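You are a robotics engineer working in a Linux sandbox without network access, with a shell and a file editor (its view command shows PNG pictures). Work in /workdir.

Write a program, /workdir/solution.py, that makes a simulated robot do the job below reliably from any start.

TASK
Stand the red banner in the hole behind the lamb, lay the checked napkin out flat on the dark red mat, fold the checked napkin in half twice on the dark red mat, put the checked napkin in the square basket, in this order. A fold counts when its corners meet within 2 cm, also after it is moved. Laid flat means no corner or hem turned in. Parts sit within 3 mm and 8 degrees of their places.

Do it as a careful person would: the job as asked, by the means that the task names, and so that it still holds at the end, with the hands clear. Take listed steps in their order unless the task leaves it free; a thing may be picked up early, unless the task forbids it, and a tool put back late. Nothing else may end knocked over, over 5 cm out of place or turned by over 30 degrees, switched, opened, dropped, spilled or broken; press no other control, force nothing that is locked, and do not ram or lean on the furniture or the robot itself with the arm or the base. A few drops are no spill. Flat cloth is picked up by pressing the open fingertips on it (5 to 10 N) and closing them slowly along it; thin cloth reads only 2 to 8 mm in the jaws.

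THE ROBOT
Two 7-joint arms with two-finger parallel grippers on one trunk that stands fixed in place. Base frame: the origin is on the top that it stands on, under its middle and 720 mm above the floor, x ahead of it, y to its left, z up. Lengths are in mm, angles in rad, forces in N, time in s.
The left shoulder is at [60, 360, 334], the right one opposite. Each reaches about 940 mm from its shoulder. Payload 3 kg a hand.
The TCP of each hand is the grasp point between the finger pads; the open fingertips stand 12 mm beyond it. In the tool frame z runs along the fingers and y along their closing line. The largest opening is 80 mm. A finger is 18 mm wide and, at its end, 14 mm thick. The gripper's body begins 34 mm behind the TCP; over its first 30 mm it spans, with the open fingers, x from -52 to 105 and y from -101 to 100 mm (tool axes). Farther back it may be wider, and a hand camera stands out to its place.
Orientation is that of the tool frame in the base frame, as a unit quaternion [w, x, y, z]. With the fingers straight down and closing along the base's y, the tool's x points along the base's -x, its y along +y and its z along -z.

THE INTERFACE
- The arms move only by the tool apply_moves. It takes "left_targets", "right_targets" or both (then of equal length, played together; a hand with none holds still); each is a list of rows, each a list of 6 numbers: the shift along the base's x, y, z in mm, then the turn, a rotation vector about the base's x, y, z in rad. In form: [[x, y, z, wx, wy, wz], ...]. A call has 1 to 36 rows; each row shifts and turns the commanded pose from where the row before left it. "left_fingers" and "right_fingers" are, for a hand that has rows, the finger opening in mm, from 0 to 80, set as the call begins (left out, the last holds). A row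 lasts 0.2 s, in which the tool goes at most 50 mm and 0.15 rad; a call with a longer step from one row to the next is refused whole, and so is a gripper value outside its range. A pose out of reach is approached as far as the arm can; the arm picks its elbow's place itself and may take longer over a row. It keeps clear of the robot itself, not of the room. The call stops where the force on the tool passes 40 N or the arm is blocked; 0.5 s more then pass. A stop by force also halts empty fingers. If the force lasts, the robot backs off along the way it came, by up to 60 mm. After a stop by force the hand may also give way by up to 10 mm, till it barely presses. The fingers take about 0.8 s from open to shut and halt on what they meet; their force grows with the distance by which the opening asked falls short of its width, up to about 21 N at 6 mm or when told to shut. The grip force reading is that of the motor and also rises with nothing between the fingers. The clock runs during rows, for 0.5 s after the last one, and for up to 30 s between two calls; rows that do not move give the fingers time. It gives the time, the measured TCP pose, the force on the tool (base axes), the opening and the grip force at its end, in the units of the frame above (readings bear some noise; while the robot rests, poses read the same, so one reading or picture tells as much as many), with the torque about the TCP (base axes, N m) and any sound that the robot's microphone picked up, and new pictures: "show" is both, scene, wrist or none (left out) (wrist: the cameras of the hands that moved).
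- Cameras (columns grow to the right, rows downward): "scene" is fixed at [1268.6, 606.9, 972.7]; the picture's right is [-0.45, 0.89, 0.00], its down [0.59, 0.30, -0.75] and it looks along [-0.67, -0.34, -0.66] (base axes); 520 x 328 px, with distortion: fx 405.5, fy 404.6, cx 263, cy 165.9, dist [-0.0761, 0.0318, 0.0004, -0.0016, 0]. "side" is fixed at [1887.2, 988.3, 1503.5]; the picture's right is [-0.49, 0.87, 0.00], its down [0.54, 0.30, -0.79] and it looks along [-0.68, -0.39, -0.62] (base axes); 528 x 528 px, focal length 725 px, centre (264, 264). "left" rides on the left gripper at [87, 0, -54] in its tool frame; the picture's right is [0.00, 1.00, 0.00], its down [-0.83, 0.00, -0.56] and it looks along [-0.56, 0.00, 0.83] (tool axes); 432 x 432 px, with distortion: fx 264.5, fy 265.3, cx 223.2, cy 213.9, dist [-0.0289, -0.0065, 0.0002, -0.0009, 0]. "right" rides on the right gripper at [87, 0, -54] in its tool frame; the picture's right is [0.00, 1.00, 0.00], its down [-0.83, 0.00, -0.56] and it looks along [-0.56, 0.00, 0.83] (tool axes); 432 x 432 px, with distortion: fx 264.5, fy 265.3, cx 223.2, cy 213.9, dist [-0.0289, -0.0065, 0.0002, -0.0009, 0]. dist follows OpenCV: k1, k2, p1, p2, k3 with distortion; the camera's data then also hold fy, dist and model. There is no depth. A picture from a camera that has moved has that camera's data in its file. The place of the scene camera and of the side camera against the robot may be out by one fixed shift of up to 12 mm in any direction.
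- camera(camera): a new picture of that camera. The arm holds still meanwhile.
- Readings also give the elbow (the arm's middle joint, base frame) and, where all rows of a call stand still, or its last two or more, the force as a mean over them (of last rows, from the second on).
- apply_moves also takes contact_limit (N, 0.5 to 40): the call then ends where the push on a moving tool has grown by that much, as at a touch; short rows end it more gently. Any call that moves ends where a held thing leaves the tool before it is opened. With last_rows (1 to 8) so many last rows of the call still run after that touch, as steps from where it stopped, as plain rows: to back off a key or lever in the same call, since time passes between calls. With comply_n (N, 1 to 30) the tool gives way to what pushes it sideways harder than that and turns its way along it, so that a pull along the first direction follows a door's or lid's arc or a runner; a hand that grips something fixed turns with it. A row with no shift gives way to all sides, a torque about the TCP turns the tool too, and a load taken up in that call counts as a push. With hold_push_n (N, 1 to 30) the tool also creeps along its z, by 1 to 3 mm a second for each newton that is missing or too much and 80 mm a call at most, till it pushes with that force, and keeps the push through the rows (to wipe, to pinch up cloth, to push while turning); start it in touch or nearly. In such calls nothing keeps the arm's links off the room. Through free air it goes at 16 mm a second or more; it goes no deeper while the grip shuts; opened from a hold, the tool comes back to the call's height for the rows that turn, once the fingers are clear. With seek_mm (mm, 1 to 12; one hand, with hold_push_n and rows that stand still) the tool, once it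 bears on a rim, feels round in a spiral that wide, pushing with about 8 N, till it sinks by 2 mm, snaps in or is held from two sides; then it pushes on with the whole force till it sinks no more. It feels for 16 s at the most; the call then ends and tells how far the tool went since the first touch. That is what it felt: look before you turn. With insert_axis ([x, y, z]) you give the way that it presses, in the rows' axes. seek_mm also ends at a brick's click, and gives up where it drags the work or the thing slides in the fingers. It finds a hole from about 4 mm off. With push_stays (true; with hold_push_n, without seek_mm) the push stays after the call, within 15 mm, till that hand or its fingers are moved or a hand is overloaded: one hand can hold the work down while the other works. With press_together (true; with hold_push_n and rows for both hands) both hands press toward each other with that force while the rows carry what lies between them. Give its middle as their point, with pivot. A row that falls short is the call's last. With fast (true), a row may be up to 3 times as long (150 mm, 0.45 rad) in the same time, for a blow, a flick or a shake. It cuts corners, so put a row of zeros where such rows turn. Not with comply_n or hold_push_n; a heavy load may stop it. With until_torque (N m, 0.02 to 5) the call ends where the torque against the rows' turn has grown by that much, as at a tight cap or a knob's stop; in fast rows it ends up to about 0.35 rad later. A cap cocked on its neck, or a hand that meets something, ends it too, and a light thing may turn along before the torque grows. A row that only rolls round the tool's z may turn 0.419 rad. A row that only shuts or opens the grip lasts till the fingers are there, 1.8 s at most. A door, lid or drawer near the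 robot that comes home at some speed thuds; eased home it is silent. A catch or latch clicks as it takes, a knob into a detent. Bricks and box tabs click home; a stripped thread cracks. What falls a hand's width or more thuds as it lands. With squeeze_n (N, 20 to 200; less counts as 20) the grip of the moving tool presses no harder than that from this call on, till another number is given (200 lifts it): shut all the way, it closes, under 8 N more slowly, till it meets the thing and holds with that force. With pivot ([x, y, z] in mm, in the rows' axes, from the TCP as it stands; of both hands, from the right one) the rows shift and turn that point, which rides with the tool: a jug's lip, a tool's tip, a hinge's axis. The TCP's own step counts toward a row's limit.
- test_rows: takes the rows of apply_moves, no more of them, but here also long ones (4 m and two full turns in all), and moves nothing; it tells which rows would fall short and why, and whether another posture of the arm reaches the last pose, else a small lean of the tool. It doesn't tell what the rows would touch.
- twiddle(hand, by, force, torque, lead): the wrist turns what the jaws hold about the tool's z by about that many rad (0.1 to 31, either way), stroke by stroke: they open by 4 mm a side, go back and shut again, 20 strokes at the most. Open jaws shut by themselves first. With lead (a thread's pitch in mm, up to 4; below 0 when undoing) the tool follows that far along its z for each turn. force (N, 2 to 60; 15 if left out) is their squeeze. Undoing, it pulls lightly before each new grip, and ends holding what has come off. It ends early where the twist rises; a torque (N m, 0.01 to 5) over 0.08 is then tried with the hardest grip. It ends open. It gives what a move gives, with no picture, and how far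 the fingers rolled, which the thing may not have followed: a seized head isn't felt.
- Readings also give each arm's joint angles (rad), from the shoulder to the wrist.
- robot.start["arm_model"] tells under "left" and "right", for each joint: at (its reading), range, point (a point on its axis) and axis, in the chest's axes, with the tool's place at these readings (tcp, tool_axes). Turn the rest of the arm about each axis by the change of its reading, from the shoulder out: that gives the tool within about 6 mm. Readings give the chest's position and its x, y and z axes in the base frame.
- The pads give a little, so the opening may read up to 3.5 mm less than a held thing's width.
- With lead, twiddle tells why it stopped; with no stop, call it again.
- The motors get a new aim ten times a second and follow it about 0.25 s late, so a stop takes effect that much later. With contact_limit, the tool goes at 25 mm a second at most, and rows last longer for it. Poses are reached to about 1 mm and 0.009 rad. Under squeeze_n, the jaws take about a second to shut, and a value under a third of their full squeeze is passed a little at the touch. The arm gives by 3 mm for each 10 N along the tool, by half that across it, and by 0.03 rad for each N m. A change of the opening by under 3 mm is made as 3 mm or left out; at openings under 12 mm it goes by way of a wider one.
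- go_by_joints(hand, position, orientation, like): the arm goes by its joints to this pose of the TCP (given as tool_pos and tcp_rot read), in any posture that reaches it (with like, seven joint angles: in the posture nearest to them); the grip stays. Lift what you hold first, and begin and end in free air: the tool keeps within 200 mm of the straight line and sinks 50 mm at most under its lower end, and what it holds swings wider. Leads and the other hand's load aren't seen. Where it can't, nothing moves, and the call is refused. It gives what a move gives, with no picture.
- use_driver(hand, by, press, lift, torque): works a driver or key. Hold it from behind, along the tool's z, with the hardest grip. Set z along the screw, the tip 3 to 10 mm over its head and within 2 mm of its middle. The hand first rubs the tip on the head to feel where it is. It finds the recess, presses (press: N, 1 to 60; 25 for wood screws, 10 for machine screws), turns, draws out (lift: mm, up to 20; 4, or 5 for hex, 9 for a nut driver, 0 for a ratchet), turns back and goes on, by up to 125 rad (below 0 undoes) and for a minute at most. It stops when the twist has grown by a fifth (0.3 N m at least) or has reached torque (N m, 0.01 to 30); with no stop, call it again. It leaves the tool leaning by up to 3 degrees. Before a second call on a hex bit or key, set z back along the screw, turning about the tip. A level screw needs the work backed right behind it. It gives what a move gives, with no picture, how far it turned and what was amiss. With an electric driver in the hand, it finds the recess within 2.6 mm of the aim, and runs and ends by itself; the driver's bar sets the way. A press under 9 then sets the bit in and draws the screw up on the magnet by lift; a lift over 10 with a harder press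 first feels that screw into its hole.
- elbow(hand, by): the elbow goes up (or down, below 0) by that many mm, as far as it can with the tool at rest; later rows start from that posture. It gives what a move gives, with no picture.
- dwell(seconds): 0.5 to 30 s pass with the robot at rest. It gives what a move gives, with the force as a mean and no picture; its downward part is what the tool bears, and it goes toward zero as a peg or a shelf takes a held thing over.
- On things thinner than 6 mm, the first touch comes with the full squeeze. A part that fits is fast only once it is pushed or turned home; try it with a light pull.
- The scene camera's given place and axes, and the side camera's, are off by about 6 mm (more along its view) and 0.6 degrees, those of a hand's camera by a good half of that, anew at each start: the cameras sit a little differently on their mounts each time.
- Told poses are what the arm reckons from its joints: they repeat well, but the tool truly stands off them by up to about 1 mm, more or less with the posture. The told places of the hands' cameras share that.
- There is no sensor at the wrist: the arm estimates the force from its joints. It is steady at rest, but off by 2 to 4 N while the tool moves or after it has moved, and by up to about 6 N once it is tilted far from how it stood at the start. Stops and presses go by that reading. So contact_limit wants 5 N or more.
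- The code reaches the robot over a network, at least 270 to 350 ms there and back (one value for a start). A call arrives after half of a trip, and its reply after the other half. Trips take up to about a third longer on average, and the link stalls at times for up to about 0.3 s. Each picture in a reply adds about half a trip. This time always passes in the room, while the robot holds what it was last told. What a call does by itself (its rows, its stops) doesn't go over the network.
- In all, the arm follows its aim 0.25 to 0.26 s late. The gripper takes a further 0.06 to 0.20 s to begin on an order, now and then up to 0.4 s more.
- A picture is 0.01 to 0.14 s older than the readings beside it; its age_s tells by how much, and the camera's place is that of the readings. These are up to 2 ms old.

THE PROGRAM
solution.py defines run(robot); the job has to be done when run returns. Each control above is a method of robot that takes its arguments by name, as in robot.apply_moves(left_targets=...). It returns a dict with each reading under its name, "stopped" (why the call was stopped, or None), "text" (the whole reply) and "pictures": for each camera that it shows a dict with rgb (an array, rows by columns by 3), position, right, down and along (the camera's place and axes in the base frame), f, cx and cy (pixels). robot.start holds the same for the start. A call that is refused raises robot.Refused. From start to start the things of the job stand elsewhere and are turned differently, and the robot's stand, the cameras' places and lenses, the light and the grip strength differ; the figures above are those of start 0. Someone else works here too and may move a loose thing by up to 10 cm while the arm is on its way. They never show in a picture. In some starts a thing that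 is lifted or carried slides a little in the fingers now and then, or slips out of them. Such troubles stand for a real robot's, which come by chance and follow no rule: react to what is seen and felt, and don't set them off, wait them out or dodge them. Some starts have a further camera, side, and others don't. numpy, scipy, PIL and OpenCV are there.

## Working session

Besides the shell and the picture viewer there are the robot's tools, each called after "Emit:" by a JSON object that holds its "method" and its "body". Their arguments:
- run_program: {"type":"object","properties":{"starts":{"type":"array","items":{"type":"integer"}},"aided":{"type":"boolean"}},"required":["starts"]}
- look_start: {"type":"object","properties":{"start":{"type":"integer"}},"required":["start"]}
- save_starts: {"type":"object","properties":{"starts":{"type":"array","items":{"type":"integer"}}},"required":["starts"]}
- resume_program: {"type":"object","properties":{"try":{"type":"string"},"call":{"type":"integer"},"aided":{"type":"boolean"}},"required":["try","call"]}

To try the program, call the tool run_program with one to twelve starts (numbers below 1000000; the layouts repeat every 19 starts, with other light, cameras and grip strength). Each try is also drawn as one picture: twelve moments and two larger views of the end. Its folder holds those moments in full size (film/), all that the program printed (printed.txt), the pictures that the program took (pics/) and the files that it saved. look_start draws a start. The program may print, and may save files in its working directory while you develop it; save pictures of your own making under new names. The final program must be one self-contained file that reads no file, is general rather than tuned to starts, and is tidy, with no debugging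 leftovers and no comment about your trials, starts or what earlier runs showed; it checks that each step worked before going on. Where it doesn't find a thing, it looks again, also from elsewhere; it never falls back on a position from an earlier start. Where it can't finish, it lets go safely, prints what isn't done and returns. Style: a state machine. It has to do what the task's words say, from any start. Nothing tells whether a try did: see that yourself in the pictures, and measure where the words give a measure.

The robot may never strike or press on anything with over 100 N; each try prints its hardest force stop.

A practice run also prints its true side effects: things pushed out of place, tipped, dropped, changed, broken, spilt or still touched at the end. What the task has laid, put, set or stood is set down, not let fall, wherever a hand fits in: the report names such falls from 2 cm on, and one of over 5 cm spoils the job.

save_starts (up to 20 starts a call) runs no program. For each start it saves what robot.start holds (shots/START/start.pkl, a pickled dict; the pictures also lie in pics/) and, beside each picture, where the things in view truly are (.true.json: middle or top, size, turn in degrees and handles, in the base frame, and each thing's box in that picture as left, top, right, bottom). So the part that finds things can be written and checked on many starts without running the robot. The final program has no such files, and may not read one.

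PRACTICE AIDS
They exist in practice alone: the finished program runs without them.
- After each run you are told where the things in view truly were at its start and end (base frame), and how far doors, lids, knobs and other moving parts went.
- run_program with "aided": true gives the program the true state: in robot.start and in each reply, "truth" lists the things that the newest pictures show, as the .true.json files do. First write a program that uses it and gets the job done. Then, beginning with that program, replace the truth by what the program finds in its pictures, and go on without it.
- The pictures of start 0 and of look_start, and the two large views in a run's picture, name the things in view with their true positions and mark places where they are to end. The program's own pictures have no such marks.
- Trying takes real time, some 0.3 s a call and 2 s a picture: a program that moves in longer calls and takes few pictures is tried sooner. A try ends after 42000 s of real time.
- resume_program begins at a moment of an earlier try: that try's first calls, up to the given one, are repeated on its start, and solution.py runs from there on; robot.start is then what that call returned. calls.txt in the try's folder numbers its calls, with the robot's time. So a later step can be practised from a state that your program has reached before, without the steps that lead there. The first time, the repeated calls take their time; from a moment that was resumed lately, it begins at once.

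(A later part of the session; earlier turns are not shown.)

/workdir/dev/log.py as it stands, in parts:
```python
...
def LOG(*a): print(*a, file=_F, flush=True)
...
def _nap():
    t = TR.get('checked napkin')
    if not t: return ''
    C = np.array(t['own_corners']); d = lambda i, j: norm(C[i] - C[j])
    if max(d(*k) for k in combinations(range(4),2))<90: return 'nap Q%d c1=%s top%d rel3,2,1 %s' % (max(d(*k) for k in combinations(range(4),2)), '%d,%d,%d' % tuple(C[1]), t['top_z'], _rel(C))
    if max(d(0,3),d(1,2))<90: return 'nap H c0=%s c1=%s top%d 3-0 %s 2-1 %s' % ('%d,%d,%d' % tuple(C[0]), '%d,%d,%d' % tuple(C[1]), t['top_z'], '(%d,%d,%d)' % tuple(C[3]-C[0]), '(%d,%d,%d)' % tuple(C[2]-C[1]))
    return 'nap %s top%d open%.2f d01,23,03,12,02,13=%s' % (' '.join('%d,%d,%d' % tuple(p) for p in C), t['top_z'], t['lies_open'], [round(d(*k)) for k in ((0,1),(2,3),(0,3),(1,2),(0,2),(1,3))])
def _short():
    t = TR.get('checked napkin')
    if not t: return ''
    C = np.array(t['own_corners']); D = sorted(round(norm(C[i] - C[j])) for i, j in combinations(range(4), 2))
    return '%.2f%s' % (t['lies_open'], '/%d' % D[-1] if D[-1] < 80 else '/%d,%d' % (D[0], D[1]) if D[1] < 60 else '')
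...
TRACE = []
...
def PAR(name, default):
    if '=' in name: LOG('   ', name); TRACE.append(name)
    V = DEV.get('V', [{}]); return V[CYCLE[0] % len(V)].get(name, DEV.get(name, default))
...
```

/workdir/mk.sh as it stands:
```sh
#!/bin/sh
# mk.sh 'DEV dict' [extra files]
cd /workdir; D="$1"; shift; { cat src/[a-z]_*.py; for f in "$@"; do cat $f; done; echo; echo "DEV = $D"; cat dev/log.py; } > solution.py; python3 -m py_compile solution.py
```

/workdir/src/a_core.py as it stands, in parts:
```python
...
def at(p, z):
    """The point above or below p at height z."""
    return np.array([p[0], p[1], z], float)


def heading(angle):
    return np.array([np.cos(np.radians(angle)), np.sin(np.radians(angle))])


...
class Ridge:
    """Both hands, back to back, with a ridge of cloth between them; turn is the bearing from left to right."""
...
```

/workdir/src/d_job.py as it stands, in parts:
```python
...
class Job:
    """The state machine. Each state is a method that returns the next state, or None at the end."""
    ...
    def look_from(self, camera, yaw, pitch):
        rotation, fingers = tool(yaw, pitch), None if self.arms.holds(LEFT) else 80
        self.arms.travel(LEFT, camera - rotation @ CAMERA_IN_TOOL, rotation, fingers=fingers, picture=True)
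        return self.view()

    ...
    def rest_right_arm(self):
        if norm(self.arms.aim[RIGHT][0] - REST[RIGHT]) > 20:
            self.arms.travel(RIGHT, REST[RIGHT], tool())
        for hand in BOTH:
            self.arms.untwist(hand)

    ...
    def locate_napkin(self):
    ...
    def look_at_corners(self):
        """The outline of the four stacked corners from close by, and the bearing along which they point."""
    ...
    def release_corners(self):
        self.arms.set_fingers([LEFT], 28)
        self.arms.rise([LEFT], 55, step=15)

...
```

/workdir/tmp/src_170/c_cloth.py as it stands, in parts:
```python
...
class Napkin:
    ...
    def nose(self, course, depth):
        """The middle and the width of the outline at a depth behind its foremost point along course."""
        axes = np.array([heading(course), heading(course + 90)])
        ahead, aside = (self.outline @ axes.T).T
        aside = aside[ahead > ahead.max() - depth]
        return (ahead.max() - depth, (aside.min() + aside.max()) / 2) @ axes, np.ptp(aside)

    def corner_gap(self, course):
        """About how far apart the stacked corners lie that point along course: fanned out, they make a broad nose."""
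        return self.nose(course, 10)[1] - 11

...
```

```bash
cd /workdir; cat dev/seq.py; cat dev/qg.py; cat dev/x60.py; ls dev | tail -80 | tr '\n' ' '; python3 dev/seq.py 170 | cut -c1-200
```

```text
# seq.py FIRST [LAST]: corner offsets after each state from fold 2 on
import glob,re,sys
for d in sorted(glob.glob('/workdir/runs/*_start*')):
    n=int(d.split('/')[-1][:3])
    if n<int(sys.argv[1]) or n>int((sys.argv+[999])[2]): continue
    try: L=open(d+'/log.txt').read()
    except: continue
    out=[];cur=None
    for l in L.split('\n'):
        m=re.match(r'== (\w+)',l)
        if m and not m[1].startswith('inspect'): out.append([m[1][:4],None])
        m=re.search(r'nap (Q\d+).*rel3,2,1 (\S+)',l)
        if m and out: out[-1][1]=m[1]+m[2]
    out=[o for o in out if o[1] and o[0] not in ('brin',)]
    if len(out)>1: print(d.split('/')[-1].replace('_start',':'),*[a+' '+b for a,b in out])
# qg.py STATE size RUN:starts ... : the packet as first seen after a state, runway upward
from k import *
import re
ims=[]; S=int(sys.argv[2])
for a in sys.argv[3:]:
  a=a.split(':'); run=int(a[0])
  for s in (map(int,a[1].split(',')) if len(a)>1 else starts(run)):
    k=K(run,s); L=open('/workdir/runs/%03d_start%d/log.txt'%(run,s)).read()
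    m=re.search(r'== %s\w* after call (\d+)'%sys.argv[1],L)
    if not m: continue
    c=int(m[1])
    for n,st,q in k.keep:
        if n<=c or 'left' not in q['pictures'] or not st.startswith('inspect'): continue
        v=View(q,k.white,k.err)
        if v.origin[2]<400: break
    t=thing(q,'checked napkin'); C=np.array(t['own_corners']); 
    P=Plan(v,at(t['centre'],8),140,0.5); im=u8(P.rgb*0.9)
    for p,col in zip(C,((0,255,0),(0,0,255),(0,255,255),(255,255,0))): cv2.circle(im,tuple(((p[:2]-P.low)*2).astype(int).tolist()),3,col,-1)
    im=cv2.warpAffine(im[::-1].copy(),cv2.getRotationMatrix2D((280,280),45,1),(560,560))[70:490,70:490]
    im=cv2.resize(im,(S,S),interpolation=cv2.INTER_AREA)
    cv2.putText(im,'%d:%d Q%d'%(run,s,max(norm(p-r) for p in C for r in C)),(3,14),0,0.5,(0,255,255),1); ims.append(im)
sheet(ims,1400//(S+4))

def mark(job, tag, look=True):
    if look: job.look_at_corners()
    TRACE.append(tag + _short()[4:] + _rel(np.array(TR['checked napkin']['own_corners'])))
def gather_corners(self):
    back = PAR('b_' + STATE[0][:4], 10)
    close, course = self.look_at_corners()
    middle, width = close.nose(course, back + 9)
    half = np.clip(width + 12, 46, 78) / 2
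    pads = [middle + 9 * heading(course) + half * heading(course + turn) for turn in (90, -90)]
    if self.basket and self.basket.holds(middle):
        pads = [self.basket.nearest(pad, -26) for pad in pads]
    place, across = np.mean(pads, 0), pads[0] - pads[1]
    self.gather(LEFT, place, tool(bearing(across) + 90, 5), norm(across))
    self.arms.shift({LEFT: 4 * UP}, step=2)
    return place
Job.gather_corners = gather_corners
def pat(self):
    close, course = self.look_at_corners()
    middle, width = close.nose(course, 6); g = self.ground(middle) + 12
    self.arms.follow({LEFT: [(at(middle - 20 * heading(course), g + 45), tool(course + 180)), (None, None), (None, None)]}, fingers=0, step=15)
    self.arms.follow({LEFT: [(at(middle - 18 * heading(course), g + 26), None), (at(middle, g + 11), None), (at(middle, g + 5), None), (None, None), (None, None), (at(middle, g + 45), None)]}, step=[6, 3, 1.5, 1, 1, 6])
_lay = Job.lay_in_basket
def lay_in_basket(self):
    _lay(self); self.rest_right_arm(); self.locate_napkin(); mark(self, 'L', False)
    STATE[0] = 'bask'
    self.gather_corners(); self.release_corners(); mark(self, 'N')
    pat(self); mark(self, 'P')
    return self.check_basket
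Job.lay_in_basket = lay_in_basket
t14.py t2.py t3.py t4.py t5.py t6.py t7.py t8.py t9.py tb.sh tk.py tw.py wp.py wr.py ws.sh wv.py wz.py x.py x1.py x10.py x11.py x12.py x13.py x14.py x15.py x16.py x17.py x18.py x19.py x2.py x20.py x21.py x22.py x23.py x24.py x25.py x26.py x27.py x28.py x29.py x3.py x30.py x31.py x32.py x33.py x34.py x35.py x36.py x37.py x38.py x39.py x4.py x40.py x41.py x42.py x43.py x44.py x45.py x46.py x47.py x48.py x49.py x5.py x50.py x51.py x52.py x53.py x54.py x55.py x56.py x57.py x58.py x59.py x6.py x60.py x61.py x62.py x7.py x8.py x9.py 170:277 fold Q19(-5,-11,0)(-8,-17,1)(-5,-19,2) chec Q11(-4,-7,-2)(-4,-9,0)(-6,-10,0) chec Q13(-1,-10,-5)(-4,-10,-2)(-8,-10,-3) chec Q15(-2,-10,-5)(-4,-10,-2)(-10,-11,-2)
170:278 fold Q20(-6,-6,0)(-9,-18,2)(-1,-16,12) chec Q15(-1,-3,-5)(-1,-11,7)(1,-2,10) chec Q14(-4,-10,-3)(-7,-13,1)(-2,-2,1) chec Q16(-3,-10,-2)(-8,-14,2)(-11,-3,2) chec Q15(-3,-11,-2)(-7,-14,2)(-10,-4
170:279 fold Q26(-7,-20,0)(-10,-24,2)(-6,-23,3) chec Q12(-2,-11,1)(-1,-11,3)(-4,-10,6) chec Q10(-1,-8,-6)(-3,-8,-4)(-6,-6,-6) chec Q11(-1,-9,-6)(-3,-10,-4)(-6,-6,-6)
170:280 fold Q25(-6,-7,0)(-13,-16,2)(-6,-22,11) chec Q17(-3,-3,-2)(-5,-6,9)(0,-6,15) chec Q16(-6,-4,-4)(-8,-3,-3)(-9,5,10) chec Q16(-7,-4,-4)(-9,-3,-3)(-9,5,10)
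170:281 fold Q25(-8,-21,0)(-12,-22,0)(-9,-22,2) chec Q12(1,-9,-9)(-1,-7,-8)(-1,-8,-4) take Q14(3,-11,-9)(-2,-5,-9)(-6,-5,-2) chec Q17(3,-10,-3)(-6,-3,-1)(-13,-3,1) chec Q17(4,-9,-4)(-5,-3,-2)(-12,-3,0
170:282 fold Q24(-11,-14,0)(-14,-20,0)(-5,-19,15) chec Q23(-1,-6,-3)(-2,-6,-3)(1,-8,20) chec Q34(-7,-6,2)(-8,-6,2)(-25,-23,0) chec Q18(-1,-1,15)(-4,1,17)(-16,-2,8) chec Q18(-2,-2,14)(-3,0,16)(-16,-4,8
170:283 fold Q18(-6,-6,0)(-10,-16,1)(-1,-14,3) chec Q11(-3,-1,-4)(-4,-4,-4)(2,-4,6) chec Q22(-4,-4,-6)(-8,-4,-5)(-8,-4,16) chec Q20(-6,-4,-6)(-9,-3,-5)(-8,-3,14)
170:284 fold Q23(-9,-15,0)(-17,-14,0)(-11,-20,3) chec Q10(-4,-6,-7)(-8,-3,-5)(-9,-4,0) chec Q13(1,-8,-5)(-7,-1,-4)(-11,-4,-5) chec Q14(-3,-6,-5)(-9,1,-5)(-14,-1,-3) chec Q14(-3,-6,-5)(-9,2,-5)(-14,0,-
170:285 fold Q26(-7,-8,0)(-17,-20,1)(-11,-16,3) chec Q11(-5,-4,-3)(-6,-8,1)(-7,-7,6) chec Q17(-2,-4,-3)(-5,-5,-2)(-15,-8,-4) chec Q19(-3,-5,-4)(-6,-6,-3)(-17,-9,-4)
170:286 fold Q26(-8,-8,0)(-19,-18,0)(-13,-21,3) chec Q8(-1,-3,-5)(-4,-3,-7)(-5,-5,0) chec Q13(-3,-8,-4)(-8,-4,-2)(-13,-3,1) chec Q14(-4,-8,-4)(-9,-4,-2)(-14,-2,2)
171:287 fold Q23(-6,-8,0)(-11,-19,0)(-1,-18,15) chec Q22(-6,-4,0)(-6,-8,1)(-2,-9,20) take Q17(-6,-3,1)(-6,-9,0)(-3,-1,15) take Q14(-1,-1,0)(-2,-2,0)(-1,12,0) chec Q15(0,-1,0)(-2,-2,0)(-1,13,1)
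171:288 fold Q22(-9,-21,0)(-14,-14,0)(-8,-17,2) chec Q9(1,-8,-5)(-1,-1,-5)(-3,-3,0) take Q27(-16,-13,0)(-18,-1,0)(-28,2,0) chec Q27(-15,-13,0)(-19,-2,0)(-27,2,0)
171:289 fold Q26(-8,-7,0)(-16,-21,1)(-12,-19,3) chec Q8(0,0,0)(-1,-8,-2)(-4,-6,-2) take Q10(0,-3,0)(1,3,1)(-6,6,0) chec Q10(0,-3,0)(2,4,1)(-5,6,1)
171:290 fold Q24(-8,-16,0)(-18,-16,1)(-11,-18,3) chec Q11(-1,-2,-2)(-4,1,-1)(-4,0,9) take Q20(-1,-8,0)(-8,-3,0)(-4,12,0) chec Q21(0,-9,-1)(-7,-4,-1)(-3,12,-1)
171:291 fold Q24(-5,-9,1)(-14,-20,2)(-8,-16,8) chec Q16(-4,-3,-5)(-6,-10,-6)(-4,-5,10) take Q31(-3,-1,0)(-8,-4,0)(13,19,0) chec Q27(-3,-2,-1)(-6,-4,-1)(9,19,-1)
171:292 fold Q31(-8,-11,0)(-18,-25,1)(-13,-21,3) chec Q12(-4,-5,-3)(-4,-12,-3)(-4,-8,0) take Q15(-6,-2,0)(-8,-9,0)(-13,-8,0) chec Q15(-6,-2,0)(-9,-9,0)(-13,-8,0)
171:293 fold Q27(-11,-17,0)(-18,-21,0)(-15,-23,1) chec Q16(-2,-9,-8)(-5,-6,-3)(-6,-6,8) take Q31(-8,-7,5)(-12,-6,0)(-31,3,0) chec Q29(-8,-8,3)(-11,-6,0)(-29,3,0)
171:294 fold Q26(-8,-11,0)(-19,-16,0)(-15,-22,2) chec Q12(-3,-4,-7)(-4,-2,-5)(-8,-5,4) take Q23(-1,-9,0)(-21,-10,0)(-19,-2,9) chec Q23(-1,-9,0)(-21,-10,0)(-19,-2,9)
171:295 fold Q26(-8,-18,0)(-16,-20,1)(-10,-24,2) chec Q12(-4,-9,6)(-6,-8,7)(-3,-8,9) chec Q13(-4,-8,7)(-6,-9,7)(-4,-8,10) take Q16(-10,-13,1)(-11,-11,2)(-6,-9,6) take Q16(-11,-8,0)(-14,-3,0)(-16,-1,3)
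173:296 fold Q26(-9,-18,0)(-17,-20,0)(-12,-21,2) chec Q10(-4,-10,1)(-5,-8,2)(-6,-8,4) chec Q10(-3,-8,-5)(-6,-6,-5)(-10,-1,-1) chec Q11(-4,-9,-5)(-7,-5,-6)(-10,-1,-1)
173:297 fold Q20(-7,-3,0)(-15,-13,0)(-4,-16,13) chec Q17(-4,-3,-4)(-5,-4,7)(-1,-2,13) chec Q15(-4,-3,-7)(-7,-1,2)(1,5,6) chec Q13(-6,-2,-5)(-8,-1,1)(1,6,4)
173:298 fold Q19(-9,-18,0)(-12,-13,2)(-6,-17,4) chec Q14(-2,-9,-7)(-4,-5,3)(-2,-5,7) take Q24(-12,-13,0)(-16,-11,10)(-14,-11,16) chec Q23(-15,-13,0)(-17,-11,9)(-15,-11,15)
173:299 fold Q18(-5,-16,0)(-11,-14,0)(-4,-17,2) chec Q13(-1,-8,-7)(-4,-3,-5)(-1,-2,5) chec Q13(-1,-8,-5)(-9,-2,-7)(-6,3,1) chec Q14(-2,-8,-5)(-10,-2,-6)(-6,4,1)
173:300 fold Q20(-7,-14,0)(-13,-15,0)(-8,-13,2) chec Q13(-1,-4,-6)(-6,0,-4)(-6,1,6) take Q21(-1,-13,-3)(-8,1,-3)(-8,7,-3) chec Q21(-2,-12,-3)(-9,2,-3)(-9,8,-3)
173:301 fold Q23(-8,-13,0)(-16,-17,1)(-10,-20,3) chec Q10(-1,-6,-6)(-4,-5,-7)(-5,-6,3) chec Q12(-4,-10,-6)(-10,-6,-5)(-11,-6,1) chec Q13(-4,-10,-6)(-10,-7,-5)(-11,-7,1)
173:302 fold Q33(-8,-14,0)(-18,-28,1)(-13,-22,2) chec Q18(-6,-6,-7)(-7,-14,-9)(-7,-8,-5) take Q18(-11,-10,-1)(-11,-14,-1)(-13,-7,1) chec Q19(-13,-11,-1)(-13,-15,-1)(-13,-7,0)
173:303 fold Q16(-3,-3,0)(-7,-14,2)(1,-11,12) chec Q15(-3,1,2)(-3,-4,4)(1,-1,15) chec Q17(-6,-7,-5)(-9,-9,6)(-3,3,9) chec Q17(-7,-7,-5)(-10,-9,5)(-3,3,9)
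173:304 fold Q25(-5,-9,1)(-12,-22,1)(-8,-20,2) chec Q8(-1,-2,-1)(1,-8,-3)(-1,-5,-2) take Q11(-4,-7,0)(-5,-9,4)(-7,-7,3) chec Q11(-4,-8,0)(-5,-10,4)(-8,-7,3)
173:310 fold Q17(-6,-16,0)(-13,-11,1)(-7,-13,3) chec Q11(-1,-6,-5)(-6,-1,-5)(-9,-2,1) chec Q16(1,-8,-2)(-6,-4,-2)(-9,-5,11) chec Q15(0,-8,-2)(-6,-5,-2)(-9,-6,11)
174:305 fold Q28(-8,-14,0)(-17,-20,1)(-11,-25,3) chec Q10(-6,-6,-6)(-7,-6,-5)(-3,-7,-2) chec Q19(-8,-10,-1)(-15,-11,-2)(-17,-8,6) chec Q20(-9,-10,-1)(-15,-10,-1)(-17,-9,6)
174:306 fold Q15(-4,-1,0)(-9,-11,4)(4,-6,11) chec Q15(-3,1,2)(-1,-11,10)(0,-1,9) chec Q28(-1,-3,-5)(-9,-23,9)(4,1,11) chec Q31(-4,-3,-4)(-13,-27,7)(3,0,12)
174:307 fold Q26(-7,-14,0)(-15,-22,2)(-9,-21,2) chec Q11(-2,-8,-6)(-2,-9,-6)(-4,-8,-4) chec Q19(1,-11,-7)(-1,-12,-5)(-12,-13,-7) chec Q19(1,-11,-7)(-1,-11,-6)(-11,-14,-7)
174:308 fold Q27(-9,-19,0)(-12,-22,3)(-8,-25,10) chec Q13(-4,-12,0)(-3,-10,1)(-3,-13,2) chec Q12(-3,-10,0)(-4,-6,1)(-11,-6,0) chec Q14(-4,-10,0)(-5,-8,1)(-13,-7,0)
174:309 fold Q21(-6,-11,0)(-8,-20,1)(-6,-17,2) chec Q8(2,-1,5)(1,-4,7)(-1,-1,8) chec Q11(2,1,2)(4,-1,11)(-2,-1,5) chec Q11(2,1,2)(3,-1,11)(-3,-1,6)
174:311 fold Q21(-7,-20,0)(-13,-13,0)(-9,-12,1) chec Q11(1,-10,-4)(-4,-1,-5)(-4,1,-3) chec Q13(2,-12,-4)(-6,-2,-4)(-9,-5,-4) chec Q13(1,-13,-4)(-7,-3,-4)(-10,-5,-4)
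174:312 fold Q16(-4,-16,0)(-10,-7,2)(-5,-9,3) chec Q9(1,-5,1)(-4,1,5)(0,3,3) chec Q23(-6,-19,-5)(-11,-1,5)(-4,3,4) chec Q22(-7,-18,-4)(-11,1,6)(-5,3,5)
174:313 fold Q24(-4,-16,0)(-13,-18,2)(-8,-23,4) chec Q11(-2,-9,-7)(-3,-7,-6)(-3,-8,-4) chec Q11(2,-11,-5)(-1,-5,-4)(-5,-5,-5) chec Q11(1,-11,-4)(-2,-5,-3)(-8,-6,-4)
174:314 fold Q24(-4,-13,0)(-10,-23,2)(-6,-23,3) chec Q12(-4,-2,-2)(-2,-12,1)(-1,-9,2) chec Q11(-4,-4,-5)(-2,-11,-3)(-3,-7,-1) chec Q11(-4,-4,-5)(-3,-11,-3)(-3,-7,-2)
174:329 fold Q18(-4,-18,0)(-8,-13,0)(-3,-14,2) chec Q13(1,-11,-7)(0,-6,-6)(-2,-5,-6) chec Q13(1,-13,-3)(-1,-10,-3)(-7,-8,-3) chec Q12(1,-12,-3)(-2,-9,-3)(-8,-8,-3)
```

```bash
cd /workdir; cat dev/k.py | head -40; cat dev/ed.py; cat > dev/x63.py <<'E'

def mark(job, tag):
    close, course = job.look_at_corners()
    TRACE.append(tag + _short()[4:] + 'g%d' % close.corner_gap(course)); LOG('MARK', tag, _nap(), 'g%.1f' % close.corner_gap(course), 'call', NCALL[0], 'course %.1f' % course)
    tip = close.nose(course, 5)[0]
    job.look_from(at(tip - 60 * heading(course), 150), course + 180, -10)
_gc = Job.gather_corners
def gather_corners(self, inset): return _gc(self, PAR('take', 10) if inset == 7 else inset)
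Job.gather_corners = gather_corners
_lead = Ridge.lead
def lead(self, origin, facing, waypoints, step):
    if STATE[0] == 'take_open_edge' and len(waypoints) == 8 and PAR('push', 0):
        waypoints = list(waypoints) + [(waypoints[-1][0] + PAR('push', 0), waypoints[-1][1])]; step = step + [2]
    return _lead(self, origin, facing, waypoints, step=step)
Ridge.lead = lead
_lay = Job.lay_in_basket
def lay_in_basket(self):
    _lay(self); self.rest_right_arm(); self.locate_napkin(); STATE[0] = 'bask'; mark(self, 'L')
    for inset in PAR('seq', []):
        self.gather_corners(inset); self.release_corners(); mark(self, 'N%d' % inset)
    raise Stop
Job.lay_in_basket = lay_in_basket
E
./mk.sh "{'stop':{'shake_out_napkin':1,'open_napkin':1,'spread_napkin':3,'lay_in_basket':3},'seq':[3,3,16,3,9],'first':330%19,'R':[{'push':0},{'push':10}]}" dev/x63.py
```

```text
import pickle,glob,sys
import os
if os.path.exists("/workdir/tmp/m.png") and "keep" not in os.environ: os.remove("/workdir/tmp/m.png")
for f in sorted(glob.glob('/workdir/src/[a-z]_*.py')): exec(open(f).read())
np.set_printoptions(precision=1,suppress=True,linewidth=200)
class K:
    def __init__(s,run,start):
        s.white,s.err,mat,s.keep=pickle.load(open('/workdir/runs/%03d_start%d/keep.pkl'%(run,start),'rb')); s.err=s.err if s.err.ndim>1 else np.array([s.err,np.zeros(3)]); s.mat=None if mat is None else Box(mat)
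    def reps(s,state): return [q for n,st,q in s.keep if st==state and 'left' in q['pictures']]
    def views(s,state): return [View(q,s.white,s.err) for q in s.reps(state)]
    def call(s,c): return [View(q,s.white,s.err) for n,st,q in s.keep if n==c][0]
def starts(run): return sorted(int(f.split('start')[1].split('/')[0]) for f in glob.glob('/workdir/runs/%03d_*/keep.pkl'%run))
def thing(q,name):
    for t in q.get('truth',[]):
        if t['name']==name and 'centre' in t: return t
def hcat(ims):
    H=max(i.shape[0] for i in ims); return np.hstack([cv2.copyMakeBorder(i,0,H-i.shape[0],0,4,0) for i in ims])
def vcat(ims):
    W=max(i.shape[1] for i in ims); return np.vstack([cv2.copyMakeBorder(i,0,4,0,W-i.shape[1],0) for i in ims])
def u8(rgb,t=None):
    im=np.ascontiguousarray(np.clip(rgb*160,0,255).astype(np.uint8)[...,::-1])
    if t is not None: cv2.putText(im,str(t),(3,14),0,0.5,(0,255,255),1)
    return im
def sheet(ims,cols,k=1,out='/workdir/tmp/m.png'):
    im=vcat([hcat(ims[i:i+cols]) for i in range(0,len(ims),cols)]); cv2.imwrite(out,cv2.resize(im,None,fx=k,fy=k,interpolation=cv2.INTER_AREA if k<1 else cv2.INTER_CUBIC))
A,B,C,D=('/workdir/src/'+n for n in ('a_core.py','b_vision.py','c_cloth.py','d_job.py'))
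def sub(f,a,b):
    s=open(f).read(); assert s.count(a)==1,(f,a,s.count(a)); open(f,'w').write(s.replace(a,b))
def span(f,a,z,b):
    s=open(f).read(); i=s.index(a); j=s.index(z,i+1); open(f,'w').write(s[:i]+b+s[j:])
```

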